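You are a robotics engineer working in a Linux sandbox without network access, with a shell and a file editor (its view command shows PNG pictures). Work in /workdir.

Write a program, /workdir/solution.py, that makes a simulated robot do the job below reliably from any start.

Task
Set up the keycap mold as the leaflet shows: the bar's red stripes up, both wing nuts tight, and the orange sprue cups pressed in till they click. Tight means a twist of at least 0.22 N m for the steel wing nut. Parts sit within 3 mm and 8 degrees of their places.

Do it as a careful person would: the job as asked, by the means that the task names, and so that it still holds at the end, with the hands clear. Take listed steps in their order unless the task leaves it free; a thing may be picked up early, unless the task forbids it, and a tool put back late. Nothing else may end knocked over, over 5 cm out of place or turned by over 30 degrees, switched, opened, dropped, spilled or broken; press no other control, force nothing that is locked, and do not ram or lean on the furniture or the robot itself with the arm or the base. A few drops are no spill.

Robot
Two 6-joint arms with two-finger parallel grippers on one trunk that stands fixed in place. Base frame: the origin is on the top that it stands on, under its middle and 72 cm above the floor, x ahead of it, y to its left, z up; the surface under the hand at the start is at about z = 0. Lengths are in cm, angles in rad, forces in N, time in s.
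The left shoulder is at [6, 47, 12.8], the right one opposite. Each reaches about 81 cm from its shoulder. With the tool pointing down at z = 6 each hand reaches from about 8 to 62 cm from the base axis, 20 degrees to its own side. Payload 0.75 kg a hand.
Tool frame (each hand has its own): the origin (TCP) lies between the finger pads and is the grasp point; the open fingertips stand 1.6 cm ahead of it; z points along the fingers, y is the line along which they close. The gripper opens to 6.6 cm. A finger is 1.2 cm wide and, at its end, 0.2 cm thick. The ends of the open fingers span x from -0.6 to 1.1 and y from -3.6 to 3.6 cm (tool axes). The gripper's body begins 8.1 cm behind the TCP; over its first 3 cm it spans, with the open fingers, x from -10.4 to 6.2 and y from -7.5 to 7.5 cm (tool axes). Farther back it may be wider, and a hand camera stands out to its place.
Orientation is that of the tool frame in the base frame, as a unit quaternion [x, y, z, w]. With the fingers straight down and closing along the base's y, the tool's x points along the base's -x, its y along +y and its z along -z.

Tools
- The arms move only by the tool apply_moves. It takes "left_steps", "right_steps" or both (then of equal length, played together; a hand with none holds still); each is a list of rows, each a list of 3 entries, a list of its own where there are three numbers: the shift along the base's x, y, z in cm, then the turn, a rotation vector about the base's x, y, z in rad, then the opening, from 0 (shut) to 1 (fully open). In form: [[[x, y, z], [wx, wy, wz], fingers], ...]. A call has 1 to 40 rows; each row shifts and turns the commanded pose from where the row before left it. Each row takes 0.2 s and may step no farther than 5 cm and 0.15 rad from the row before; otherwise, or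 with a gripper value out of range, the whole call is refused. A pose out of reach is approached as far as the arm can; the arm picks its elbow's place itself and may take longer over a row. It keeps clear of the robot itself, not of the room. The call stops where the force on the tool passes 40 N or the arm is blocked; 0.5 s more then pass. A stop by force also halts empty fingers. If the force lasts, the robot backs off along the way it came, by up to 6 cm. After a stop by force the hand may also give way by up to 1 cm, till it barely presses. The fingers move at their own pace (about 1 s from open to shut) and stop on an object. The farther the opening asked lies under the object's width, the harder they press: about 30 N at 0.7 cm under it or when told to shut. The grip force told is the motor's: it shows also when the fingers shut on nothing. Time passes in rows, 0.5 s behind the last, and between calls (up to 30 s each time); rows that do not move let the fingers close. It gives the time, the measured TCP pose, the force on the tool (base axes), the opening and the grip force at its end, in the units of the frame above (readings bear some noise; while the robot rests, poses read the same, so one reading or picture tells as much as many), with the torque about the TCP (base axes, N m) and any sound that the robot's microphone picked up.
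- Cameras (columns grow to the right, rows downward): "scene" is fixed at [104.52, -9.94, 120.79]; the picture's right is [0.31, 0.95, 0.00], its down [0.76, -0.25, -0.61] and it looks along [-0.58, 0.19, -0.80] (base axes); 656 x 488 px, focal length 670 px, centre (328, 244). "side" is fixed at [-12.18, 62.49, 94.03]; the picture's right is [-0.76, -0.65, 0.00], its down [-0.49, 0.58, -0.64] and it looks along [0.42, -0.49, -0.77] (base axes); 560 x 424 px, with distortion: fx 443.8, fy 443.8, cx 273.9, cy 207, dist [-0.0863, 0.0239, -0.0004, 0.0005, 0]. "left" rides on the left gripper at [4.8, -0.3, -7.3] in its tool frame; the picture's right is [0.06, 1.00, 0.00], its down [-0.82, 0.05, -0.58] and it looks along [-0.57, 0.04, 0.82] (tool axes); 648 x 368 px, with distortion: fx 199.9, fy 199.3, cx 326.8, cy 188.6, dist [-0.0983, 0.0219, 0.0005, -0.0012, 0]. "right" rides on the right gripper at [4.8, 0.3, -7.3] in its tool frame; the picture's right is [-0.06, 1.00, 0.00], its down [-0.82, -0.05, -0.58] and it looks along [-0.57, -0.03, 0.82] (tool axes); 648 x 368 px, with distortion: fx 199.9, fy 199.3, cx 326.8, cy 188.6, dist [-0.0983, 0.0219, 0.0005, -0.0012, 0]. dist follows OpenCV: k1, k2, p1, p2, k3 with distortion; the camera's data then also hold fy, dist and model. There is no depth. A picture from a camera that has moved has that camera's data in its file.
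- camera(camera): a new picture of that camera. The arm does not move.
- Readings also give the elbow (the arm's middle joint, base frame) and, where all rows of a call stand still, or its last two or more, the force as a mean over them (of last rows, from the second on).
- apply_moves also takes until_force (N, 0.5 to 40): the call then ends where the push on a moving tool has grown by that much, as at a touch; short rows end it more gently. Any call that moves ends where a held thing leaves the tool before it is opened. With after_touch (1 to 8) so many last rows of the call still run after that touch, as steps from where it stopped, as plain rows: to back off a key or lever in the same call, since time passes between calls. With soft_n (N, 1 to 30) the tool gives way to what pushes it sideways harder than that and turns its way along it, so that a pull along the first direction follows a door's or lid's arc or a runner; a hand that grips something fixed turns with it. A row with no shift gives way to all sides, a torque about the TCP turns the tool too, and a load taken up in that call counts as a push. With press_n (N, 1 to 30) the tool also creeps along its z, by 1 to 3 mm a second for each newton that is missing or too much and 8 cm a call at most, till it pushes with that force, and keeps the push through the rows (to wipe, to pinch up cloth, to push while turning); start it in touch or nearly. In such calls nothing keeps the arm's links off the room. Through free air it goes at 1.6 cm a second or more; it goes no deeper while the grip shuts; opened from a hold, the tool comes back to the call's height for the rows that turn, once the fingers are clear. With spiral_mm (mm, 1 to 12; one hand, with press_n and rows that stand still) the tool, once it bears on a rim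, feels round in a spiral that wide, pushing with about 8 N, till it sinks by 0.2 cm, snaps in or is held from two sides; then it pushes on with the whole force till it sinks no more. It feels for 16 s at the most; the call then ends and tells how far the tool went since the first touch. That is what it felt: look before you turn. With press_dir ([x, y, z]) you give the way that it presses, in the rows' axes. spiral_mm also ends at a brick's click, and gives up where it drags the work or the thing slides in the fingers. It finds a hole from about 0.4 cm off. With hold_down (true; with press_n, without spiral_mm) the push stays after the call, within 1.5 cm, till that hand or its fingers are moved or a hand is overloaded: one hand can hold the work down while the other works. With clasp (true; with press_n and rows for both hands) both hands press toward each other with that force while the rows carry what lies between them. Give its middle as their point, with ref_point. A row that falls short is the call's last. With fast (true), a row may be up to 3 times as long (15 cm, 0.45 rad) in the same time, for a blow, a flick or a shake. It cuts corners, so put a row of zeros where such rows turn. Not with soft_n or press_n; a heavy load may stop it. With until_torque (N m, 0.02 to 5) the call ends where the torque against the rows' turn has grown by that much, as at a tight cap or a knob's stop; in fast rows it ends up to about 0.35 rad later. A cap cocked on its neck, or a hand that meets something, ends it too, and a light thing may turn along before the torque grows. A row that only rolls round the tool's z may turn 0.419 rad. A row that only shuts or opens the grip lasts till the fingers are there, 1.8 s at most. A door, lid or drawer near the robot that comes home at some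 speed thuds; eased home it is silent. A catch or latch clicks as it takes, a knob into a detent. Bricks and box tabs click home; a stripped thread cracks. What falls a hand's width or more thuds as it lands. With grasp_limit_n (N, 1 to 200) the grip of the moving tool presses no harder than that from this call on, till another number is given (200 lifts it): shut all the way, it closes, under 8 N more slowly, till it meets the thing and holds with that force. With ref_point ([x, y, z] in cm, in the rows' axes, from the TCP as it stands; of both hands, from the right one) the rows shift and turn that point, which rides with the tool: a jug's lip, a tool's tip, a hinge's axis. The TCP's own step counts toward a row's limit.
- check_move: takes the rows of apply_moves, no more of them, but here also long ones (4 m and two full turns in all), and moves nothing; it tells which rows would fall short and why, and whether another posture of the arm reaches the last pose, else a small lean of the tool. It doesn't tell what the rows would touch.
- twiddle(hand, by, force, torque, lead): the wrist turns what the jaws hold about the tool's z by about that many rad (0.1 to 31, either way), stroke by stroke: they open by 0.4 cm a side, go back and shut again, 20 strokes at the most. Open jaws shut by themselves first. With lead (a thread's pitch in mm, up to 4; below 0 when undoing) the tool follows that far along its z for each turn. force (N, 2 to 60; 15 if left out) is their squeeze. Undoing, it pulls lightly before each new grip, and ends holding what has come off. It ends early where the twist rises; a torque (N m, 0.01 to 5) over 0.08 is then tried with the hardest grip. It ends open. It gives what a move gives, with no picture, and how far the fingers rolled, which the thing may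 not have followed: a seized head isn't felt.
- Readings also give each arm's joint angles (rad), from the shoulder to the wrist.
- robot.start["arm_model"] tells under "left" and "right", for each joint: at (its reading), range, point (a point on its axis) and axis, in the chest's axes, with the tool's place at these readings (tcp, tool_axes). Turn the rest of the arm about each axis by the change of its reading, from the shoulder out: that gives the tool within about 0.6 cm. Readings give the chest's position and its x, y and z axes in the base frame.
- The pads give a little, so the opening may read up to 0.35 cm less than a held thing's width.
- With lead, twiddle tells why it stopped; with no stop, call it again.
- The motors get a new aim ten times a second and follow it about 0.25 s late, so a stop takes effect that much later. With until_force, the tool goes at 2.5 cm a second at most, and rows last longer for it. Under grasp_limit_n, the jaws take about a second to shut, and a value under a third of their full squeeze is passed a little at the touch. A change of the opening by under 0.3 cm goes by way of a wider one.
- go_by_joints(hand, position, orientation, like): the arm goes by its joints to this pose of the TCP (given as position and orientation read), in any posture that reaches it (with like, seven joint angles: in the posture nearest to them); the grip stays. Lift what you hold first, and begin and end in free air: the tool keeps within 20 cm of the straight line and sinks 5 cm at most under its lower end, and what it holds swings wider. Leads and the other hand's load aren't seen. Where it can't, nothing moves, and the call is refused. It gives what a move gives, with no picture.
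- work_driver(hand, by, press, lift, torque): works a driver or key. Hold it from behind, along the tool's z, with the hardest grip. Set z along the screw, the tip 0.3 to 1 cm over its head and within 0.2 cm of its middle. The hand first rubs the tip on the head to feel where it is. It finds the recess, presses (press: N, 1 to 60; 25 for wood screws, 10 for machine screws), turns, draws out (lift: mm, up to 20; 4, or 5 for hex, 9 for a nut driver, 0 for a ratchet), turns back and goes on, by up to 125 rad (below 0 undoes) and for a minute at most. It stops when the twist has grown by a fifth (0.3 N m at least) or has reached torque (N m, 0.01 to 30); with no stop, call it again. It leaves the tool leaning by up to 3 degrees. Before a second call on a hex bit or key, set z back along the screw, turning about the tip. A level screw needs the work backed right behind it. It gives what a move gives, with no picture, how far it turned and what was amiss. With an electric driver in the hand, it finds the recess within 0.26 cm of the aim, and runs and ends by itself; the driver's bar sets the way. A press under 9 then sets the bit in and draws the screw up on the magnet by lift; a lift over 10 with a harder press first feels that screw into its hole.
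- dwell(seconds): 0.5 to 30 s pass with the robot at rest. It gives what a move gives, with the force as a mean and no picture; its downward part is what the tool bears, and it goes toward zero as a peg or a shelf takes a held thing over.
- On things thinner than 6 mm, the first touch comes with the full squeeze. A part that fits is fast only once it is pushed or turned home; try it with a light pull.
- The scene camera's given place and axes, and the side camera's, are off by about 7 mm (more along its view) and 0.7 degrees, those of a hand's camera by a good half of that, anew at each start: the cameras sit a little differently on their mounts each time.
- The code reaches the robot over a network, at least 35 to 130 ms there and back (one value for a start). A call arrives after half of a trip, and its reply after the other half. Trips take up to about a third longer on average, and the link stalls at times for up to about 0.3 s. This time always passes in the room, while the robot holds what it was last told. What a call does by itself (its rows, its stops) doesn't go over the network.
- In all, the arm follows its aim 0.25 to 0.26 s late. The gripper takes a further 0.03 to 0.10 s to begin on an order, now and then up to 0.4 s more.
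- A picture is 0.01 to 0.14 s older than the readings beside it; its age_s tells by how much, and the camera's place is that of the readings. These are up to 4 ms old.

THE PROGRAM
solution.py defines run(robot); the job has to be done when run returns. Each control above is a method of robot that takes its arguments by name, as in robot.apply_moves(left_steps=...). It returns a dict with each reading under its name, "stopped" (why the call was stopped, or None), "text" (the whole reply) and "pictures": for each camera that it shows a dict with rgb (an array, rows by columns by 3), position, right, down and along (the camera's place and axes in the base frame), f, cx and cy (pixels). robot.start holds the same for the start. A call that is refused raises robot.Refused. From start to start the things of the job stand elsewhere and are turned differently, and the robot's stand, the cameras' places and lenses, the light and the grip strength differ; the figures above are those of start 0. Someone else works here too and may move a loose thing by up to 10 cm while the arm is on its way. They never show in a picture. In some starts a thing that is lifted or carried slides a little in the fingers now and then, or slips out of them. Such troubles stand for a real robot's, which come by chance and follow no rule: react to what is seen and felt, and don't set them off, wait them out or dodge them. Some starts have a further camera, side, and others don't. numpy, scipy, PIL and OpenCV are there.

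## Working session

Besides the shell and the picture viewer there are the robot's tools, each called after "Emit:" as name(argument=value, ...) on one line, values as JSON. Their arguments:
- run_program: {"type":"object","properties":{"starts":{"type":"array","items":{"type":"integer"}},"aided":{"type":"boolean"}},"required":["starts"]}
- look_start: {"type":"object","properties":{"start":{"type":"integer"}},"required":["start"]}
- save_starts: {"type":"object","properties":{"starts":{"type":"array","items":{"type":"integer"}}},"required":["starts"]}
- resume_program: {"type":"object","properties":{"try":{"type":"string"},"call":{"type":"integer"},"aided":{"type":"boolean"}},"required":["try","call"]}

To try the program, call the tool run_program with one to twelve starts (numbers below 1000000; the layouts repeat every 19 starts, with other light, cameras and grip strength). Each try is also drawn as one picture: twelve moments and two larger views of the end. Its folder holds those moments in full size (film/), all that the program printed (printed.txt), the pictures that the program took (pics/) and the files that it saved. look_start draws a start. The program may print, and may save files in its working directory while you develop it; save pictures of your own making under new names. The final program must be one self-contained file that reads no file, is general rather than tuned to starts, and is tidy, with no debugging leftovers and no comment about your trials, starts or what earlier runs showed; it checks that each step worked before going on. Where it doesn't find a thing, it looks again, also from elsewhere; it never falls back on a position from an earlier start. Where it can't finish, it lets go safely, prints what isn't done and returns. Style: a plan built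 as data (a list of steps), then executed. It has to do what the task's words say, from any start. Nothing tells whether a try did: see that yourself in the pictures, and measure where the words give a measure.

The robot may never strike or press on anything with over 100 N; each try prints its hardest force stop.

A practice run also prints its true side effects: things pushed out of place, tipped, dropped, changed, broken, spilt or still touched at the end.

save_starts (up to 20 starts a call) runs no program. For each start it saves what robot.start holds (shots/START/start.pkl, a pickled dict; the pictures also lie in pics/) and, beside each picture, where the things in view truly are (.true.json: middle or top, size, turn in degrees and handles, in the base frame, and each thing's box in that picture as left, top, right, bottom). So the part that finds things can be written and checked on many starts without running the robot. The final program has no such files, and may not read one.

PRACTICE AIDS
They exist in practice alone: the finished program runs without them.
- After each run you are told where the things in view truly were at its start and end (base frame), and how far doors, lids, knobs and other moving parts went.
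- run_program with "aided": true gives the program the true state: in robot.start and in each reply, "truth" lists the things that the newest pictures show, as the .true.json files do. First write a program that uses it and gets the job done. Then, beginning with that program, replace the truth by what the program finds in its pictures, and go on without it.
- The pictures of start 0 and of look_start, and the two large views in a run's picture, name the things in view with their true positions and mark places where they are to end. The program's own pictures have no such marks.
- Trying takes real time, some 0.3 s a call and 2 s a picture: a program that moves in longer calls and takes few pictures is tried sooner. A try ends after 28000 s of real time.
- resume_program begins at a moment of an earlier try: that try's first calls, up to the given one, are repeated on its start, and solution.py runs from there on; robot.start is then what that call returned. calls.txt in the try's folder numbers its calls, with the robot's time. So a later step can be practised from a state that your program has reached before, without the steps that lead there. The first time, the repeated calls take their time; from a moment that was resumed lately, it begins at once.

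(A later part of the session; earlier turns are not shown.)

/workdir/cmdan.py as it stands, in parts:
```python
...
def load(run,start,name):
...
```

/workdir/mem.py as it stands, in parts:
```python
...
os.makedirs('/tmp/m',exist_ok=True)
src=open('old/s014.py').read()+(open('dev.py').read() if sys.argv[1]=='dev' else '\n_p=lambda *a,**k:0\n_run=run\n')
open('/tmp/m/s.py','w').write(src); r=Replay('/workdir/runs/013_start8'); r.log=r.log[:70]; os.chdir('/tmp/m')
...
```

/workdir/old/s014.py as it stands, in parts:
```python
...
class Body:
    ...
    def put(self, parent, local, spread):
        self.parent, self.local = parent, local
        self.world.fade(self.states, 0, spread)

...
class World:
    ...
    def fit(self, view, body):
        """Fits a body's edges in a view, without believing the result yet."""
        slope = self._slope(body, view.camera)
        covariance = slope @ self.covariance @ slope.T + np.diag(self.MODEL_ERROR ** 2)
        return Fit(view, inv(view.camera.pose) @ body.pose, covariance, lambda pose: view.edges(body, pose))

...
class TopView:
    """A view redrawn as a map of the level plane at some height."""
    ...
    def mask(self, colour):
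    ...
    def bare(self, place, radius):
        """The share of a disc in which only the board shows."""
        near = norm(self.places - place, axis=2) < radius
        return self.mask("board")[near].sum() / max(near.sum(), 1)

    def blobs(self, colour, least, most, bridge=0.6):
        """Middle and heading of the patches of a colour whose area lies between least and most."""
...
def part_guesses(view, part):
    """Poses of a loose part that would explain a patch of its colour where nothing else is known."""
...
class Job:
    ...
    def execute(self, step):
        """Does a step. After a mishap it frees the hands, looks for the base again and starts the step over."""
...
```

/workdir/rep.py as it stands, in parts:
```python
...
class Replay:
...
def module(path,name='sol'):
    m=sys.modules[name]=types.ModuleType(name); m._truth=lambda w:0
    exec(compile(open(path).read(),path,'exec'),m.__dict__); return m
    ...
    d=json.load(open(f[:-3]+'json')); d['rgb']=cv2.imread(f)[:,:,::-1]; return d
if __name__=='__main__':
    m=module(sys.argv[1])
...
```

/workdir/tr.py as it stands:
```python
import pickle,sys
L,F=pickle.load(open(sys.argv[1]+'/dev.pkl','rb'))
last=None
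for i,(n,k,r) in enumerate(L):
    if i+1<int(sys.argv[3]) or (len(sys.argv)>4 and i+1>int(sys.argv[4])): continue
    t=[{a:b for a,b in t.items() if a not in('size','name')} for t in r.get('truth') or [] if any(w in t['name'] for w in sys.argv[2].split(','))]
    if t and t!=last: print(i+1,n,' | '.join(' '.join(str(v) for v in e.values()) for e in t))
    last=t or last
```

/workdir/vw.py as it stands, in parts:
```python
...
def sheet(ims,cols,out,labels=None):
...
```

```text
start 20: the program ran to its end; ended at 618 s after 475 calls; force stops 0; side effects: none; picture: runs/014_start20/film.png
truly, at the start (base frame, cm): pink mold block middle [22.2, 20.5, 2.0], turned -86.0 degrees; small mold core middle [29.7, -25.5, 1.7], turned -93.0 degrees; teal mold block middle [26.2, 29.0, 2.0], turned -89.0 degrees; large mold core middle [21.7, -18.5, 1.7], turned -89.0 degrees; yellow mold block middle [30.2, 22.5, 2.0], turned -87.0 degrees; medium mold core middle [29.2, -17.5, 1.7], turned -91.0 degrees; mold clamp bar middle [18.7, 1.5, 2.3], turned -90.0 degrees; steel wing nut middle [38.2, 24.5, 1.9], turned -90.0 degrees; steel wing nut middle [38.2, 31.5, 1.9], turned -90.0 degrees; sprue cup middle [38.2, -22.5, 2.0], turned -90.0 degrees; sprue cup middle [38.2, -27.8, 2.0], turned -90.0 degrees; sprue cup middle [38.2, -33.1, 2.0], turned -90.0 degrees; mold clamp base middle [27.2, 1.5, 4.3], turned -90.0 degrees; keycap mold board middle [30.7, 1.5, 1.0], turned -90.0 degrees; yellow tray middle [27.2, -50.5, 1.5], turned -90.0 degrees
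truly, at the end (base frame, cm): pink mold block middle [27.3, 7.4, 3.2], turned -90.0 degrees; small mold core middle [27.2, 7.4, 4.5], turned -90.0 degrees; teal mold block middle [27.2, 1.5, 3.2], turned -90.0 degrees; large mold core middle [27.2, 1.5, 4.5], turned -90.0 degrees; yellow mold block middle [27.2, -4.5, 3.2], turned -90.0 degrees; medium mold core middle [27.3, -4.5, 4.5], turned -90.0 degrees; mold clamp bar middle [27.3, 1.5, 5.7], turned -90.0 degrees; steel wing nut middle [27.2, 12.7, 7.1], turned -135.0 degrees; steel wing nut middle [27.2, -9.7, 7.0], turned -176.0 degrees; sprue cup middle [27.3, 7.5, 6.5], turned -30.0 degrees; sprue cup middle [27.3, 1.5, 6.5], turned -83.0 degrees; sprue cup middle [27.3, -4.5, 6.5], turned -91.0 degrees; yellow tray middle [27.2, -50.5, 1.5], turned -90.0 degrees; keycap mold leaflet middle [58.3, 49.4, 13.3], turned -91.0 degrees; mold clamp base middle [27.2, 1.5, 4.3], turned -90.0 degrees; keycap mold board middle [30.7, 1.5, 1.0], turned -90.0 degrees
                                                                                                                                                                                                                                                                                                                                                                                                                                                                                                                                                                                                                                                                                                                                                                                                                                                                                                                                                                                                                                                                                                                                                                                                                                                                                                                                                                                                                  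                                                                                                                                                                                                                                                                                                                                                                                                                                                                                                                                                                                                                                                                                                                                                                                                                                                                                                                                                                                                                                                                                                                                                                        real 1354

start 21: the program ran to its end; ended at 617 s after 450 calls; force stops 0; side effects: none; picture: runs/014_start21/film.png
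truly, at the start (base frame, cm): pink mold block middle [22.2, 20.5, 2.0], turned -86.0 degrees; small mold core middle [29.7, -25.5, 1.7], turned -93.0 degrees; teal mold block middle [26.2, 29.0, 2.0], turned -89.0 degrees; large mold core middle [21.7, -18.5, 1.7], turned -89.0 degrees; yellow mold block middle [30.2, 22.5, 2.0], turned -87.0 degrees; medium mold core middle [29.2, -17.5, 1.7], turned -91.0 degrees; mold clamp bar middle [18.7, 1.5, 2.3], turned -90.0 degrees; steel wing nut middle [38.2, 24.5, 1.9], turned -90.0 degrees; steel wing nut middle [38.2, 31.5, 1.9], turned -90.0 degrees; sprue cup middle [38.2, -22.5, 2.0], turned -90.0 degrees; sprue cup middle [38.2, -27.8, 2.0], turned -90.0 degrees; sprue cup middle [38.2, -33.1, 2.0], turned -90.0 degrees; mold clamp base middle [27.2, 1.5, 4.3], turned -90.0 degrees; keycap mold board middle [30.7, 1.5, 1.0], turned -90.0 degrees; yellow tray middle [27.2, -50.5, 1.5], turned -90.0 degrees; keycap mold leaflet middle [58.7, 43.4, 13.3], turned -89.0 degrees
truly, at the end (base frame, cm): pink mold block middle [27.2, 7.5, 3.2], turned -90.0 degrees; small mold core middle [27.2, 7.5, 4.5], turned -89.0 degrees; teal mold block middle [27.2, 1.6, 3.2], turned -90.0 degrees; large mold core middle [27.2, 1.6, 4.5], turned -90.0 degrees; yellow mold block middle [27.2, -4.5, 3.2], turned -90.0 degrees; medium mold core middle [27.3, -4.5, 4.5], turned -90.0 degrees; mold clamp bar middle [27.2, 1.4, 5.7], turned -90.0 degrees; steel wing nut middle [27.2, 12.7, 7.1], turned -135.0 degrees; steel wing nut middle [27.2, -9.7, 7.0], turned -171.0 degrees; sprue cup middle [27.3, 7.4, 6.5], turned -19.0 degrees; sprue cup middle [27.2, 1.4, 6.5], turned -76.0 degrees; sprue cup middle [27.2, -4.6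, 6.5], turned -98.0 degrees; yellow tray middle [27.2, -50.5, 1.5], turned -90.0 degrees; keycap mold leaflet middle [58.7, 43.4, 13.3], turned -89.0 degrees; mold clamp base middle [27.2, 1.5, 4.3], turned -90.0 degrees; keycap mold board middle [30.7, 1.5, 1.0], turned -90.0 degrees
                                                                                                                                                                                                                                                                                                                                                                                                                                                                                                                                                                                                                                                                                                                                                                                                                                                                                                                                                                                                                                                                                                                                                                                                                                                                                                                                                                                                                                                                                                                                                                                                                                                                                                                                                                                                                                                                                                                                                                                                                                                                                                                                                                                                 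                                                                                                                                                                                                                                                                                                                                                                                         real 1330

start 22: the program ran to its end; ended at 627 s after 485 calls; force stops 0; side effects: none; picture: runs/014_start22/film.png
truly, at the start (base frame, cm): pink mold block middle [22.2, 20.5, 2.0], turned -86.0 degrees; small mold core middle [29.7, -25.5, 1.7], turned -93.0 degrees; teal mold block middle [26.2, 29.0, 2.0], turned -89.0 degrees; large mold core middle [21.7, -18.5, 1.7], turned -89.0 degrees; yellow mold block middle [30.2, 22.5, 2.0], turned -87.0 degrees; medium mold core middle [29.2, -17.5, 1.7], turned -91.0 degrees; mold clamp bar middle [18.7, 1.5, 2.3], turned -90.0 degrees; steel wing nut middle [38.2, 24.5, 1.9], turned -90.0 degrees; steel wing nut middle [38.2, 31.5, 1.9], turned -90.0 degrees; sprue cup middle [38.2, -22.5, 2.0], turned -90.0 degrees; sprue cup middle [38.2, -27.8, 2.0], turned -90.0 degrees; sprue cup middle [38.2, -33.1, 2.0], turned -90.0 degrees; mold clamp base middle [27.2, 1.5, 4.3], turned -90.0 degrees; keycap mold board middle [30.7, 1.5, 1.0], turned -90.0 degrees; yellow tray middle [27.2, -50.5, 1.5], turned -90.0 degrees; orange sock middle [47.6, -62.6, 0.4], its own corners (two of the hem, then the upper outer ends) [[40.8, -75.5, 0.5], [53.8, -64.8, 0.5], [50.3, -47.6, 0.6], [44.8, -49.1, 0.7]], the middle of its top edge [46.5, -65.2, 0.1], 100% lying open
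truly, at the end (base frame, cm): pink mold block middle [27.3, 7.4, 3.2], turned -90.0 degrees; small mold core middle [27.3, 7.5, 4.5], turned -89.0 degrees; teal mold block middle [27.2, 1.5, 3.2], turned -90.0 degrees; large mold core middle [27.2, 1.5, 4.5], turned -90.0 degrees; yellow mold block middle [27.3, -4.5, 3.2], turned -90.0 degrees; medium mold core middle [27.3, -4.5, 4.5], turned -90.0 degrees; mold clamp bar middle [27.2, 1.5, 5.7], turned -90.0 degrees; steel wing nut middle [27.2, -9.7, 7.0], turned -166.0 degrees; steel wing nut middle [27.2, 12.7, 7.1], turned -134.0 degrees; sprue cup middle [27.2, -4.5, 6.5], turned -100.0 degrees; sprue cup middle [27.2, 7.5, 6.5], turned -22.0 degrees; sprue cup middle [27.2, 1.5, 6.5], turned -106.0 degrees; yellow tray middle [27.2, -50.5, 1.5], turned -90.0 degrees; keycap mold leaflet middle [58.8, 43.5, 13.3], turned -90.0 degrees; mold clamp base middle [27.2, 1.5, 4.3], turned -90.0 degrees; keycap mold board middle [30.7, 1.5, 1.0], turned -90.0 degrees
                                                                                                                                                                                                                                                                                                                                                                                                                                                                                                                                                                                                                                                                                                                                                                                                                                                                                                                                                                                                                                                                                                                                                                                                                                                                                                                                                                                                                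                                                                                                                                                                                                                                                                                                                                                                                                                                                                                                                                                                                                                                                                                                                                                                                                                                                                                                                                                                                                                                                                                                                                                                          real 1431

start 23: the program ran to its end; ended at 642 s after 463 calls; force stops 0; side effects: none; picture: runs/014_start23/film.png
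truly, at the start (base frame, cm): pink mold block middle [22.2, 20.5, 2.0], turned -86.0 degrees; small mold core middle [29.7, -25.5, 1.7], turned -93.0 degrees; teal mold block middle [26.2, 29.0, 2.0], turned -89.0 degrees; large mold core middle [21.7, -18.5, 1.7], turned -89.0 degrees; yellow mold block middle [30.2, 22.5, 2.0], turned -87.0 degrees; medium mold core middle [29.2, -17.5, 1.7], turned -91.0 degrees; mold clamp bar middle [18.7, 1.5, 2.3], turned -90.0 degrees; steel wing nut middle [38.2, 24.5, 1.9], turned -90.0 degrees; steel wing nut middle [38.2, 31.5, 1.9], turned -90.0 degrees; sprue cup middle [38.2, -22.5, 2.0], turned -90.0 degrees; sprue cup middle [38.2, -27.8, 2.0], turned -90.0 degrees; sprue cup middle [38.2, -33.1, 2.0], turned -90.0 degrees; mold clamp base middle [27.2, 1.5, 4.3], turned -90.0 degrees; keycap mold board middle [30.7, 1.5, 1.0], turned -90.0 degrees; yellow tray middle [27.2, -50.5, 1.5], turned -90.0 degrees
truly, at the end (base frame, cm): pink mold block middle [27.2, 7.4, 3.2], turned -90.0 degrees; small mold core middle [27.2, 7.4, 4.5], turned -90.0 degrees; teal mold block middle [27.2, 1.5, 3.2], turned -90.0 degrees; large mold core middle [27.3, 1.6, 4.5], turned -90.0 degrees; yellow mold block middle [27.3, -4.5, 3.2], turned -90.0 degrees; medium mold core middle [27.2, -4.5, 4.5], turned -90.0 degrees; mold clamp bar middle [27.2, 1.4, 5.7], turned -90.0 degrees; steel wing nut middle [27.2, 12.7, 7.1], turned -136.0 degrees; steel wing nut middle [27.2, -9.7, 7.0], turned 148.0 degrees; sprue cup middle [27.2, -4.6, 6.5], turned -93.0 degrees; sprue cup middle [27.2, 7.4, 6.5], turned 2.0 degrees; sprue cup middle [27.2, 1.4, 6.5], turned -76.0 degrees; yellow tray middle [27.2, -50.5, 1.5], turned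 -90.0 degrees; keycap mold leaflet middle [58.7, 41.5, 13.3], turned -90.0 degrees; mold clamp base middle [27.2, 1.5, 4.3], turned -90.0 degrees; keycap mold board middle [30.7, 1.5, 1.0], turned -90.0 degrees
                                                                                                                                                                                                                                                                                                                                                                                                                                                                                                                                                                                                                                                                                                                                                                                                                                                                                                                                                                                                                                                                                                                                                                                                                                                                                                                                                                                                                                                                                                                                                                                                                                                                                                                                                                                                                                                                                                                                                                                                                                                                                                                                                                                                                                                                            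                                                                                                                                                                                                                                                                                                              real 1338

start 24: the program ran to its end; ended at 616 s after 434 calls; force stops 0; side effects: none; picture: runs/014_start24/film.png
truly, at the start (base frame, cm): pink mold block middle [22.2, 20.5, 2.0], turned -86.0 degrees; small mold core middle [29.7, -25.5, 1.7], turned -93.0 degrees; teal mold block middle [26.2, 29.0, 2.0], turned -89.0 degrees; large mold core middle [21.7, -18.5, 1.7], turned -89.0 degrees; yellow mold block middle [30.2, 22.5, 2.0], turned -87.0 degrees; medium mold core middle [29.2, -17.5, 1.7], turned -91.0 degrees; mold clamp bar middle [18.7, 1.5, 2.3], turned -90.0 degrees; steel wing nut middle [38.2, 24.5, 1.9], turned -90.0 degrees; steel wing nut middle [38.2, 31.5, 1.9], turned -90.0 degrees; sprue cup middle [38.2, -22.5, 2.0], turned -90.0 degrees; sprue cup middle [38.2, -27.8, 2.0], turned -90.0 degrees; sprue cup middle [38.2, -33.1, 2.0], turned -90.0 degrees; mold clamp base middle [27.2, 1.5, 4.3], turned -90.0 degrees; keycap mold board middle [30.7, 1.5, 1.0], turned -90.0 degrees; yellow tray middle [27.2, -50.5, 1.5], turned -90.0 degrees; keycap mold leaflet middle [58.4, 43.6, 13.3], turned -89.0 degrees
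truly, at the end (base frame, cm): pink mold block middle [27.3, 7.5, 3.2], turned -90.0 degrees; small mold core middle [27.3, 7.5, 4.5], turned -90.0 degrees; teal mold block middle [27.2, 1.5, 3.2], turned -90.0 degrees; large mold core middle [27.2, 1.5, 4.5], turned -90.0 degrees; yellow mold block middle [27.2, -4.5, 3.2], turned -90.0 degrees; medium mold core middle [27.3, -4.5, 4.5], turned -90.0 degrees; mold clamp bar middle [27.2, 1.5, 5.7], turned -90.0 degrees; steel wing nut middle [27.2, 12.7, 7.1], turned -135.0 degrees; steel wing nut middle [27.2, -9.7, 7.0], turned -175.0 degrees; sprue cup middle [27.2, -4.5, 6.5], turned -104.0 degrees; sprue cup middle [27.3, 7.5, 6.5], turned -38.0 degrees; sprue cup middle [27.2, 1.5, 6.5], turned -93.0 degrees; yellow tray middle [27.2, -50.5, 1.5], turned -90.0 degrees; keycap mold leaflet middle [58.4, 43.6, 13.3], turned -89.0 degrees; mold clamp base middle [27.2, 1.5, 4.3], turned -90.0 degrees; keycap mold board middle [30.7, 1.5, 1.0], turned -90.0 degrees
                                                                                                                                                                                                                                                                                                                                                                                                                                                                                                                                                                                                                                                                                                                                                                                                                                                                                                                                                                                                                                                                                                                                                                                                                                                                                                                                                                                                                 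                                                                                                                                                                                                                                                                                                                                                                                                                                                                                                                                                                                                                                                                                                                                                                                                                                                                                                                                                                                                                                                                                                                                                                         real 1399

start 25: the program ran to its end; ended at 614 s after 456 calls; force stops 0; side effects: none; picture: runs/014_start25/film.png
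truly, at the start (base frame, cm): pink mold block middle [22.2, 20.5, 2.0], turned -86.0 degrees; small mold core middle [29.7, -25.5, 1.7], turned -93.0 degrees; teal mold block middle [26.2, 29.0, 2.0], turned -89.0 degrees; large mold core middle [21.7, -18.5, 1.7], turned -89.0 degrees; yellow mold block middle [30.2, 22.5, 2.0], turned -87.0 degrees; medium mold core middle [29.2, -17.5, 1.7], turned -91.0 degrees; mold clamp bar middle [18.7, 1.5, 2.3], turned -90.0 degrees; steel wing nut middle [38.2, 24.5, 1.9], turned -90.0 degrees; steel wing nut middle [38.2, 31.5, 1.9], turned -90.0 degrees; sprue cup middle [38.2, -22.5, 2.0], turned -90.0 degrees; sprue cup middle [38.2, -27.8, 2.0], turned -90.0 degrees; sprue cup middle [38.2, -33.1, 2.0], turned -90.0 degrees; mold clamp base middle [27.2, 1.5, 4.3], turned -90.0 degrees; keycap mold board middle [30.7, 1.5, 1.0], turned -90.0 degrees; yellow tray middle [27.2, -50.5, 1.5], turned -90.0 degrees; keycap mold leaflet middle [58.1, 40.0, 13.3], turned -90.0 degrees
truly, at the end (base frame, cm): pink mold block middle [27.2, 7.5, 3.2], turned -90.0 degrees; small mold core middle [27.2, 7.4, 4.5], turned -90.0 degrees; teal mold block middle [27.2, 1.5, 3.2], turned -90.0 degrees; large mold core middle [27.3, 1.5, 4.5], turned -90.0 degrees; yellow mold block middle [27.2, -4.5, 3.2], turned -90.0 degrees; medium mold core middle [27.1, -4.5, 4.5], turned -90.0 degrees; mold clamp bar middle [27.3, 1.5, 5.7], turned -90.0 degrees; steel wing nut middle [27.2, -9.7, 7.0], turned -171.0 degrees; steel wing nut middle [27.2, 12.7, 7.1], turned -135.0 degrees; sprue cup middle [27.3, 7.5, 6.5], turned -20.0 degrees; sprue cup middle [27.3, 1.5, 6.5], turned -74.0 degrees; sprue cup middle [27.3, -4.5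, 6.5], turned -101.0 degrees; yellow tray middle [27.2, -50.5, 1.5], turned -90.0 degrees; keycap mold leaflet middle [58.1, 40.0, 13.3], turned -90.0 degrees; mold clamp base middle [27.2, 1.5, 4.3], turned -90.0 degrees; keycap mold board middle [30.7, 1.5, 1.0], turned -90.0 degrees
                                                                                                                                                                                                                                                                                                                                                                                                                                                                                                                                                                                                                                                                                                                                                                                                                                                                                                                                                                                                                                                                                                                                                                                                                                                                                                                                                                                                                                                                                                                                                                                                                                                                                                                                                                                                                                                                                                                                                                                                                                                                                                                                                                                                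                                                                                                                                                                                                                                                                                                                                                                                          real 1410

start 26: the program ran to its end; ended at 652 s after 468 calls; force stops 0; side effects: none; picture: runs/014_start26/film.png
truly, at the start (base frame, cm): pink mold block middle [22.2, 20.5, 2.0], turned -86.0 degrees; small mold core middle [29.7, -25.5, 1.7], turned -93.0 degrees; teal mold block middle [26.2, 29.0, 2.0], turned -89.0 degrees; large mold core middle [21.7, -18.5, 1.7], turned -89.0 degrees; yellow mold block middle [30.2, 22.5, 2.0], turned -87.0 degrees; medium mold core middle [29.2, -17.5, 1.7], turned -91.0 degrees; mold clamp bar middle [18.7, 1.5, 2.3], turned -90.0 degrees; steel wing nut middle [38.2, 24.5, 1.9], turned -90.0 degrees; steel wing nut middle [38.2, 31.5, 1.9], turned -90.0 degrees; sprue cup middle [38.2, -22.5, 2.0], turned -90.0 degrees; sprue cup middle [38.2, -27.8, 2.0], turned -90.0 degrees; sprue cup middle [38.2, -33.1, 2.0], turned -90.0 degrees; mold clamp base middle [27.2, 1.5, 4.3], turned -90.0 degrees; keycap mold board middle [30.7, 1.5, 1.0], turned -90.0 degrees; yellow tray middle [27.2, -50.5, 1.5], turned -90.0 degrees
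truly, at the end (base frame, cm): pink mold block middle [27.2, 7.4, 3.2], turned -90.0 degrees; small mold core middle [27.3, 7.4, 4.5], turned -90.0 degrees; teal mold block middle [27.2, 1.5, 3.2], turned -90.0 degrees; large mold core middle [27.2, 1.5, 4.5], turned -90.0 degrees; yellow mold block middle [27.2, -4.5, 3.2], turned -90.0 degrees; medium mold core middle [27.3, -4.5, 4.5], turned -90.0 degrees; mold clamp bar middle [27.3, 1.4, 5.7], turned -90.0 degrees; steel wing nut middle [27.2, 12.7, 7.1], turned -135.0 degrees; steel wing nut middle [27.2, -9.7, 7.0], turned -171.0 degrees; sprue cup middle [27.3, -4.6, 6.5], turned -108.0 degrees; sprue cup middle [27.3, 7.4, 6.5], turned -45.0 degrees; sprue cup middle [27.3, 1.4, 6.5], turned -116.0 degrees; yellow tray middle [27.2, -50.5, 1.5], turned -90.0 degrees; mold clamp base middle [27.2, 1.5, 4.3], turned -90.0 degrees; keycap mold leaflet middle [58.8, 45.6, 13.3], turned -90.0 degrees; keycap mold board middle [30.7, 1.5, 1.0], turned -90.0 degrees
                                                                                                                                                                                                                                                                                                                                                                                                                                                                                                                                                                                                                                                                                                                                                                                                                                                                                                                                                                                                                                                                                                                                                                                                                                                                                                                                                                                                                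                                                                                                                                                                                                                                                                                                                                                                                                                                                                                                                                                                                                                                                                                                                                                                                                                                                                                                                                                                                                                                                                                                                                                                          real 1437
```

```bash
cd /workdir && sed -n '/STEP put in the sprue cup 2/,$p' runs/014_start12/printed.txt | head -14 | cut -c1-150; sed -n '/STEP put in the sprue cup 3/,/does not click/p' runs/014_start9/printed.txt | tail -22 | cut -c1-150; cat > n10.py <<'E'
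from rep import *; from vw import *
import sys
np.set_printoptions(precision=2,suppress=True,linewidth=200)
def resume(src,run,upto=9999):
    m=module(src); m._p=lambda *a,**k:0; m._D={'n':0}
    f=[f for f in sorted(glob.glob(run+'/job*')) if int(f[-7:-4])<=upto][-1]; n=int(f[-7:-4])
    r=Replay(run)
    for i in range(n):
        if r.log[i][0]=='camera': next(r.files)
    r.n=n
    u=pickle.Unpickler(open(f,'rb')); u.persistent_load=lambda k:r
    return m,r,u.load()
if __name__=='__main__':
    m,r,j=resume('old/s014.py','runs/014_start12',425); from sol import *
    fp=m.find_part; ims=[]
    def fp2(v,p):
        t=TopView(v,.9+1.54); print(r.n,v.camera.name,[(b,round(t.bare(b,4),2)) for b,_ in t.blobs('orange',.5,40)],t.mask('orange').sum()/25)
        for pose,spread in part_guesses(v,p):
            p.put(None,pose,spread); f=p.world.fit(v,p); print('   ',pose[:2,3],f.support,f.count,f.surprise)
        p.local=None
        if 'right' in v.camera.name: ims.append(np.clip(v.rgb,0,255).astype('uint8')[:260])
        if len(ims)==4: sheet(ims,2,'v/a.png'); sys.exit()
        return fp(v,p)
    m.find_part=fp2
    j.execute(('x',j.mount,j.cups[1]))
E
python3 n10.py
```

```text
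== STEP put in the sprue cup 2 call 419
   pick sprue cup 2 right 0.0
   [421 t593] look r spcu1:96 spcu2:0!
Trying to put in the sprue cup 2: the sprue cup 2 is not where it was
   [425 t600] look l base:99 bar:99/4 spcu3:98 winu2:70
   [427 t602] look r base:100 bar:98 winu1:79
   [429 t604] look l base:95 bar:88 winu2:87
   [431 t607] look r base:100 bar:100 spcu1:100 winu1:61
   [433 t610] look l base:93 bar:93
   [435 t612] look r base:88 bar:94
   [437 t615] look l base:100 bar:100 winu2:83
   [440 t621] look r base:100 bar:100
   [443 t628] look l base:95 bar:99 spcu3:100 winu2:82
   [446 t634] look r base:96 bar:100 winu1:67
   miss [-0.14 -0.21 -0.2 ] [-0.3 -1.1 -0.2]
   [409 t554] look r base:100 bar:90 spcu3:93 winu2:67
   miss [-0.03  0.07  0.19] [ 0.1 -2.2  0.1]
   [411 t555] look r base:100 bar:91 spcu3:95 winu2:68
   miss [-0.05  0.06  0.12] [ 0.1 -0.8  0.4]
   [413 t557] look r base:100 bar:90 spcu3:95 winu2:72
   miss [-0.01  0.08  0.15] [-0.  -1.1  0.2]
   [415 t558] look r base:100 bar:93 spcu3:95 winu2:66
   miss [ 0.01 -0.06  0.12] [-0.4 -1.3  0. ]
   [417 t559] look r base:100 bar:92 spcu3:75 winu2:61
   down [-0.094  0.099  0.192  0.019  0.017  0.003] [-0.6, -3.2, 2.3]
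   press 0.2 [-0.6, -4.3, 3.4] [-0.073  0.076  0.153  0.019  0.017  0.003]
   press 0.5 [-1.7, -1.5, 4.8] [-0.014  0.041  0.153  0.019  0.013  0.001]
   press 0.8 [-1.1, -4.2, 8.0] [0.03  0.011 0.112 0.017 0.012 0.001]
   press 1.1 [-3.4, -8.4, 11.6] [ 0.067 -0.018  0.06   0.016  0.014  0.001]
   press 1.4 [-3.4, -11.0, 13.4] [ 0.087 -0.037  0.052  0.018  0.015  0.001]
   press 1.7 [-2.6, -9.3, 16.9] [ 0.096 -0.055  0.034  0.019  0.016 -0.   ]
   press 2.0 [-2.9, -9.9, 16.4] [ 0.101 -0.059  0.028  0.022  0.016  0.   ]
   press 2.3 [-5.1, -13.4, 18.3] [ 0.104 -0.089  0.014  0.027  0.017 -0.002]
   press 2.6 [-5.2, -12.0, 19.7] [ 0.106 -0.097  0.017  0.036  0.016 -0.001]
   press 2.9 [-5.5, -15.4, 22.1] [ 0.138 -0.126  0.001  0.044  0.016  0.   ]
Trying to put in the sprue cup 3: the sprue cup 3 does not click
Trying to x: the sprue cup 2 is not where it was
425 left camera [(array([18.97, -5.87]), np.float64(0.62)), (array([29.02,  6.4 ]), np.float64(0.29)), (array([ 29.42, -21.58]), np.float64(0.79)), (array([56.89, 28.58]), np.float64(0.15))] 16.04
    [ 29.42 -21.58] 0.6119402985074627 67 0.22964379624374026
427 right camera [(array([28.75, 11.44]), np.float64(0.32)), (array([ 29.42, -22.31]), np.float64(0.67))] 13.04
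    [ 29.42 -22.31] 0.6923076923076923 65 0.152943982540524
429 left camera [(array([27.74,  2.86]), np.float64(0.29)), (array([56.3 , 26.38]), np.float64(0.11)), (array([56.24, 28.87]), np.float64(0.09)), (array([56.3, 31.4]), np.float64(0.13)), (array([57.97, 39.47]), np.float64(0.13)), (array([59.31, 42.06]), np.float64(0.09))] 8.72
431 right camera [(array([ 29.65, -22.8 ]), np.float64(0.85)), (array([ 38.18, -32.94]), np.float64(0.65))] 7.12
    [ 29.65 -22.8 ] 0.5102040816326531 49 0.3429334207709807
433 left camera [(array([19.05, 11.11]), np.float64(0.82)), (array([20.05, -5.06]), np.float64(0.46)), (array([29.14,  3.14]), np.float64(0.1))] 6.0
435 right camera [(array([ 29.19, -22.84]), np.float64(0.86)), (array([ 38.22, -33.03]), np.float64(0.71))] 11.24
    [ 29.19 -22.84] 0.696969696969697 66 0.2244066065050354
437 left camera [(array([27.66,  7.4 ]), np.float64(0.21))] 1.56
440 right camera [(array([ 29.78, -22.28]), np.float64(0.79)), (array([ 38.43, -33.29]), np.float64(0.6))] 11.72
    [ 29.78 -22.28] 0.6515151515151515 66 0.4647684702593464
```

View /workdir/v/a.png

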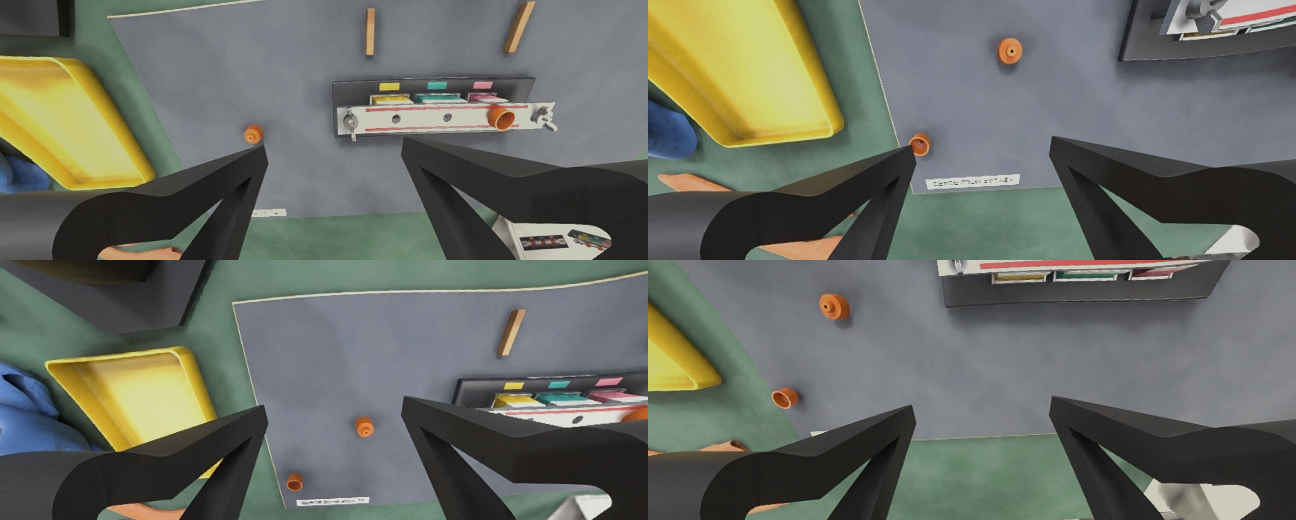

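```bash
cd /workdir && python3 tr.py runs/014_start12 cup 418 431 | cut -c1-220; cat > mv.py <<'E'
import pickle,sys,glob,numpy as np
for d in sorted(sum((glob.glob('runs/%s_*'%a) for a in sys.argv[1:]),[])):
    try: L=pickle.load(open(d+'/dev.pkl','rb'))[0]
    except: continue
    O={'pink mold block':[(22.2,20.5)],'teal mold block':[(26.2,29)],'yellow mold block':[(30.2,22.5)],'small mold core':[(29.7,-25.5)],'large mold core':[(21.7,-18.5)],'medium mold core':[(29.2,-17.5)],'mold clamp bar':[(18.7,1.5)],'steel wing nut':[(38.2,24.5),(38.2,31.5)],'sprue cup':[(38.2,-22.5),(38.2,-27.8),(38.2,-33.1)]}
    for i,(n,k,r) in enumerate(L):
        for t in r.get('truth') or []:
            c=np.array(t.get('centre',[0,0,9]))
            if t['name'] in O and c[2]<3 and n=='camera' and min(np.hypot(*(c[:2]-o)) for o in O[t['name']])>1:
                O[t['name']].append(c[:2])
                if 'nut' in t['name'] and abs(c[1]-1.5)<5: continue
                print(d[5:],i+1,t['name'],O[t['name']][0],t['centre'],t['yaw'],t['tilt'])
E
python3 mv.py 004 005 008 009 013 014; python3 tr.py runs/014_start9 cup,bar 409 432 | cut -c1-200; sed -n '418,422p' runs/014_start12/calls.txt
```

```text
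418 apply_moves [27.3, 7.5, 6.5] -72.0 0 [5.4, 7.6] | [29.6, -22.7, 2.0] -155.0 180 [0.9, 3.1] | [38.2, -33.1, 2.0] -90.0 0 [0.9, 3.1]
004_start1 104 small mold core (29.7, -25.5) [22.4, -26.2, 1.7] -106.0 0
005_start0 14 teal mold block (26.2, 29) [31.7, 29.7, 2.0] -83.0 0
005_start5 68 small mold core (29.7, -25.5) [22.9, -27.6, 1.7] -97.0 0
008_start5 62 small mold core (29.7, -25.5) [22.9, -24.8, 1.7] -93.0 0
008_start6 76 small mold core (29.7, -25.5) [26.8, -30.3, 1.7] -96.0 0
008_start6 211 steel wing nut (38.2, 24.5) [25.7, 20.0, 1.6] -164.0 124
009_start5 38 yellow mold block (30.2, 22.5) [34.7, 15.3, 2.0] -79.0 0
013_start14 66 small mold core (29.7, -25.5) [21.6, -27.4, 1.7] -91.0 0
013_start15 139 steel wing nut (38.2, 24.5) [31.1, 31.9, 1.9] -85.0 0
014_start12 398 sprue cup (38.2, -22.5) [29.6, -22.7, 2.0] -155.0 180
014_start21 82 large mold core (21.7, -18.5) [16.9, -22.5, 1.7] -104.0 0
014_start22 47 pink mold block (22.2, 20.5) [22.6, 25.8, 2.0] -79.0 0
014_start25 88 large mold core (21.7, -18.5) [17.6, -23.6, 1.7] -94.0 0
014_start26 154 steel wing nut (38.2, 24.5) [32.0, 31.8, 1.9] -85.0 0
014_start9 60 small mold core (29.7, -25.5) [22.4, -23.7, 1.7] -95.0 0
409 camera [27.3, 1.4, 5.7] -90.0 0 [5.3, 6.1] | [27.2, 7.4, 7.5] -70.0 4 [6.3, 8.7] | [38.2, -27.8, 2.0] -90.0 0 [0.9, 3.1] | [38.2, -33.1, 2.0] -90.0 0 [0.9, 3.1]
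410 apply_moves [27.3, 1.4, 5.7] -90.0 0 [5.3, 6.1] | [27.2, 7.4, 7.5] -70.0 2 [6.4, 8.7] | [38.2, -27.8, 2.0] -90.0 0 [0.9, 3.1] | [38.2, -33.1, 2.0] -90.0 0 [0.9, 3.1]
412 apply_moves [27.3, 1.4, 5.7] -90.0 0 [5.3, 6.1] | [27.2, 7.4, 7.5] -70.0 2 [6.3, 8.7] | [38.2, -27.8, 2.0] -90.0 0 [0.9, 3.1] | [38.2, -33.1, 2.0] -90.0 0 [0.9, 3.1]
414 apply_moves [27.3, 1.4, 5.7] -90.0 0 [5.3, 6.1] | [27.2, 7.6, 7.5] -70.0 2 [6.3, 8.7] | [38.2, -27.8, 2.0] -90.0 0 [0.9, 3.1] | [38.2, -33.1, 2.0] -90.0 0 [0.9, 3.1]
416 apply_moves [27.3, 1.4, 5.7] -90.0 0 [5.3, 6.1] | [27.2, 7.5, 6.6] -79.0 10 [5.3, 8.0] | [38.2, -27.8, 2.0] -90.0 0 [0.9, 3.1] | [38.2, -33.1, 2.0] -90.0 0 [0.9, 3.1]
419 apply_moves [27.3, 1.4, 5.7] -90.0 0 [5.3, 6.1] | [27.3, 7.5, 6.6] -79.0 9 [5.3, 8.0] | [38.2, -27.8, 2.0] -90.0 0 [0.9, 3.1] | [38.2, -33.1, 2.0] -90.0 0 [0.9, 3.1]
420 apply_moves [27.3, 1.4, 5.7] -90.0 0 [5.3, 6.1] | [27.3, 7.6, 6.6] -78.0 9 [5.3, 7.9] | [38.2, -27.8, 2.0] -90.0 0 [0.9, 3.1] | [38.2, -33.1, 2.0] -90.0 0 [0.9, 3.1]
421 apply_moves [27.3, 1.4, 5.7] -90.0 0 [5.3, 6.1] | [27.3, 7.6, 6.6] -78.0 8 [5.3, 7.9] | [38.2, -27.8, 2.0] -90.0 0 [0.9, 3.1] | [38.2, -33.1, 2.0] -90.0 0 [0.9, 3.1]
423 apply_moves [27.3, 1.4, 5.7] -90.0 0 [5.3, 6.1] | [27.3, 7.6, 6.5] -77.0 8 [5.3, 7.8] | [38.2, -27.8, 2.0] -90.0 0 [0.9, 3.1] | [38.2, -33.1, 2.0] -90.0 0 [0.9, 3.1]
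426 apply_moves [27.3, 1.5, 5.7] -90.0 0 [5.3, 6.1] | [27.4, 7.6, 6.5] -77.0 7 [5.3, 7.8] | [38.2, -27.8, 2.0] -90.0 0 [0.9, 3.1] | [38.2, -33.1, 2.0] -90.0 0 [0.9, 3.1]
427 apply_moves [27.3, 1.5, 5.7] -90.0 0 [5.3, 6.1] | [27.4, 7.7, 6.5] -77.0 7 [5.3, 7.8] | [38.2, -27.8, 2.0] -90.0 0 [0.9, 3.1] | [38.2, -33.1, 2.0] -90.0 0 [0.9, 3.1]
428 apply_moves [27.3, 1.5, 5.7] -90.0 0 [5.3, 6.1] | [38.5, -22.8, 3.1] -102.0 7 [1.8, 4.4] | [38.2, -27.8, 2.0] -90.0 0 [0.9, 3.1] | [38.2, -33.1, 2.0] -90.0 0 [0.9, 3.1]
430 apply_moves [27.3, 1.5, 5.7] -90.0 0 [5.3, 6.1] | [38.3, -22.6, 2.0] -102.0 6 [0.8, 3.3] | [38.2, -27.8, 2.0] -90.0 0 [0.9, 3.1] | [38.2, -33.1, 2.0] -90.0 0 [0.9, 3.1]
431 apply_moves [27.3, 1.5, 5.7] -90.0 0 [5.3, 6.1] | [38.3, -22.7, 2.0] -102.0 0 [0.9, 3.1] | [38.2, -27.8, 2.0] -90.0 0 [0.9, 3.1] | [38.2, -33.1, 2.0] -90.0 0 [0.9, 3.1]
418 587.8 s apply_moves
419 587.9 s camera
420 592.9 s apply_moves
421 593.0 s camera
422 597.3 s apply_moves
```

```bash
cd /workdir && python3 tr.py runs/014_start12 cup 380 402 | cut -c1-220; sed -n '/STEP put in the sprue cup 3/,$p' runs/014_start12/printed.txt | head -12 | cut -c1-150; python3 - <<'E'
import pickle,numpy as np
L=pickle.load(open('runs/014_start12/dev.pkl','rb'))[0]
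for i in range(388,399):
    n,k,r=L[i]; print(i+1,n,r.get('t'),r.get('right_position'),r.get('right_grip_width'),len(k.get('right_steps',[])))
E
sed -n '/STEP put in the wing nut 1/,$p' runs/014_start23/printed.txt | head -22 | cut -c1-150; python3 tr.py runs/014_start23 nut 140 175 | cut -c1-150
```

```text
380 camera [38.2, -22.5, 2.0] -90.0 0 [0.9, 3.1] | [38.2, -27.8, 2.0] -90.0 0 [0.9, 3.1] | [38.2, -33.1, 2.0] -90.0 0 [0.9, 3.1]
397 apply_moves [38.2, -22.5, 2.0] -90.0 0 [0.9, 3.1] | [29.6, -22.7, 2.0] -155.0 180 [0.9, 3.1] | [38.2, -33.1, 2.0] -90.0 0 [0.9, 3.1]
== STEP put in the sprue cup 3 call 396
   pick sprue cup 3 right 16.0
   [398 t566] look r spcu2:0! spcu3:100
   [400 t568] look r spcu2:0! spcu3:100
   miss [-0.01 -0.04 -0.08] [-0.1  0.  -1.2]
   [402 t569] look r spcu2:0! spcu3:100
   miss [ 0.07  0.02 -0.04] [ 0.2 -0.5 -0.7]
   [406 t577] look r base:100 bar:100 spcu3:90 winu2:73
   held [-0.   -0.01  0.02 -0.   -0.01  0.01]
   [408 t579] look r base:100 bar:97 spcu3:95 winu2:73
   miss [-0.25 -0.07 -0.11] [-0.3 -0.   0. ]
   [410 t580] look r base:100 bar:100 spcu3:95 winu2:73
389 apply_moves 554.4 [24.42, -36.14, 16.23] 4.96 0
390 apply_moves 555.2 [24.42, -36.14, 16.23] 4.96 0
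391 apply_moves 556.0 [24.42, -36.14, 16.23] 4.96 0
392 apply_moves 556.9 [24.42, -36.14, 16.23] 4.96 0
393 apply_moves 558.2 [24.42, -36.15, 16.23] 4.96 0
394 apply_moves 559.7 [24.42, -36.15, 16.23] 4.96 0
395 apply_moves 561.3 [24.42, -36.15, 16.24] 4.96 0
396 camera None None None 0
397 apply_moves 566.0 [38.11, -23.26, 5.88] 3.65 14
398 camera None None None 0
399 apply_moves 567.8 [38.08, -22.82, 3.45] 3.65 4
== STEP put in the wing nut 1 call 152
   [154 t199] look l base:95 bar:100
   spot 3 [18.589 -2.386]
   pick wing nut 1 left 0.0
   [156 t204] look l winu1:82 winu2:86
   [158 t206] look l winu1:77 winu2:81
   miss [-0.16 -0.08 -0.02] [-0.4  0.2  0.4]
   [160 t207] look l winu1:76 winu2:84
   miss [-0.02  0.03 -0.03] [-0.1  0.   0.1]
   [163 t214] look l base:100 bar:100 winu1:84
   [167 t219] look l base:100 bar:100 winu1:77
   pick wing nut 1 right 0.0
   [170 t227] look r base:100 bar:100 winu1:0!
Trying to put in the wing nut 1: the wing nut 1 is not where it was
   [174 t235] look l base:100 bar:100
   pick wing nut 1 right 0.0
   [177 t243] look r base:100 bar:97 winu1:86
   [179 t245] look r base:93 winu1:66
   miss [-0.04 -0.11 -0.13] [-0.1  0.   0.3]
   [182 t250] look r base:100 bar:100 spcu1:100 winu1:86
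   held [-0.05 -0.    0.08 -0.    0.01  0.01]
   [184 t252] look r base:100 bar:100 spcu1:100 winu1:87
140 apply_moves [38.2, 24.5, 1.9] -90.0 0 [0.9, 2.8] | [38.2, 31.5, 1.9] -90.0 0 [0.9, 2.8]
162 apply_moves [38.2, 24.5, 1.9] -90.0 0 [0.9, 2.8] | [18.4, -2.8, 3.4] 179.0 0 [2.4, 4.3]
164 apply_moves [38.2, 24.5, 1.9] -90.0 0 [0.9, 2.8] | [18.5, -2.5, 1.9] 180.0 0 [0.9, 2.8]
169 apply_moves [38.2, 24.5, 1.9] -90.0 0 [0.9, 2.8] | [18.6, 6.3, 1.9] 178.0 0 [0.9, 2.8]
```

```bash
cd /workdir; ls; wc -l src/*.py dev.py; cat mk.sh
```

```text
__pycache__
ba.pkl
ba.py
bf.py
cmdan.py
dev.py
ed.py
exp.py
fol.py
fr.pkl
kin.py
mem.py
mk.sh
mv.py
n1.py
n10.py
n2.py
n3.py
n4.py
n5.py
n5b.py
n6.py
n7.py
n8.py
n9.py
old
pics
rep.py
runs
shots
solution.py
src
start0
t1.py
t2.py
t3.py
t4.py
t5.py
t6.py
t7.py
t8.py
t9.py
tb.py
tf.sh
tq.py
tr.py
trk.py
tro.sh
tz.py
v
vis.py
vw.py
   77 src/a_geometry.py
  193 src/b_kit.py
  164 src/c_vision.py
  232 src/d_world.py
  135 src/e_find.py
  159 src/f_arm.py
  434 src/g_job.py
   74 dev.py
 1468 total
cat src/[a-g]_*.py > solution.py
[ "$1" = final ] || cat dev.py $@ >> solution.py
python3 -m py_compile solution.py
```

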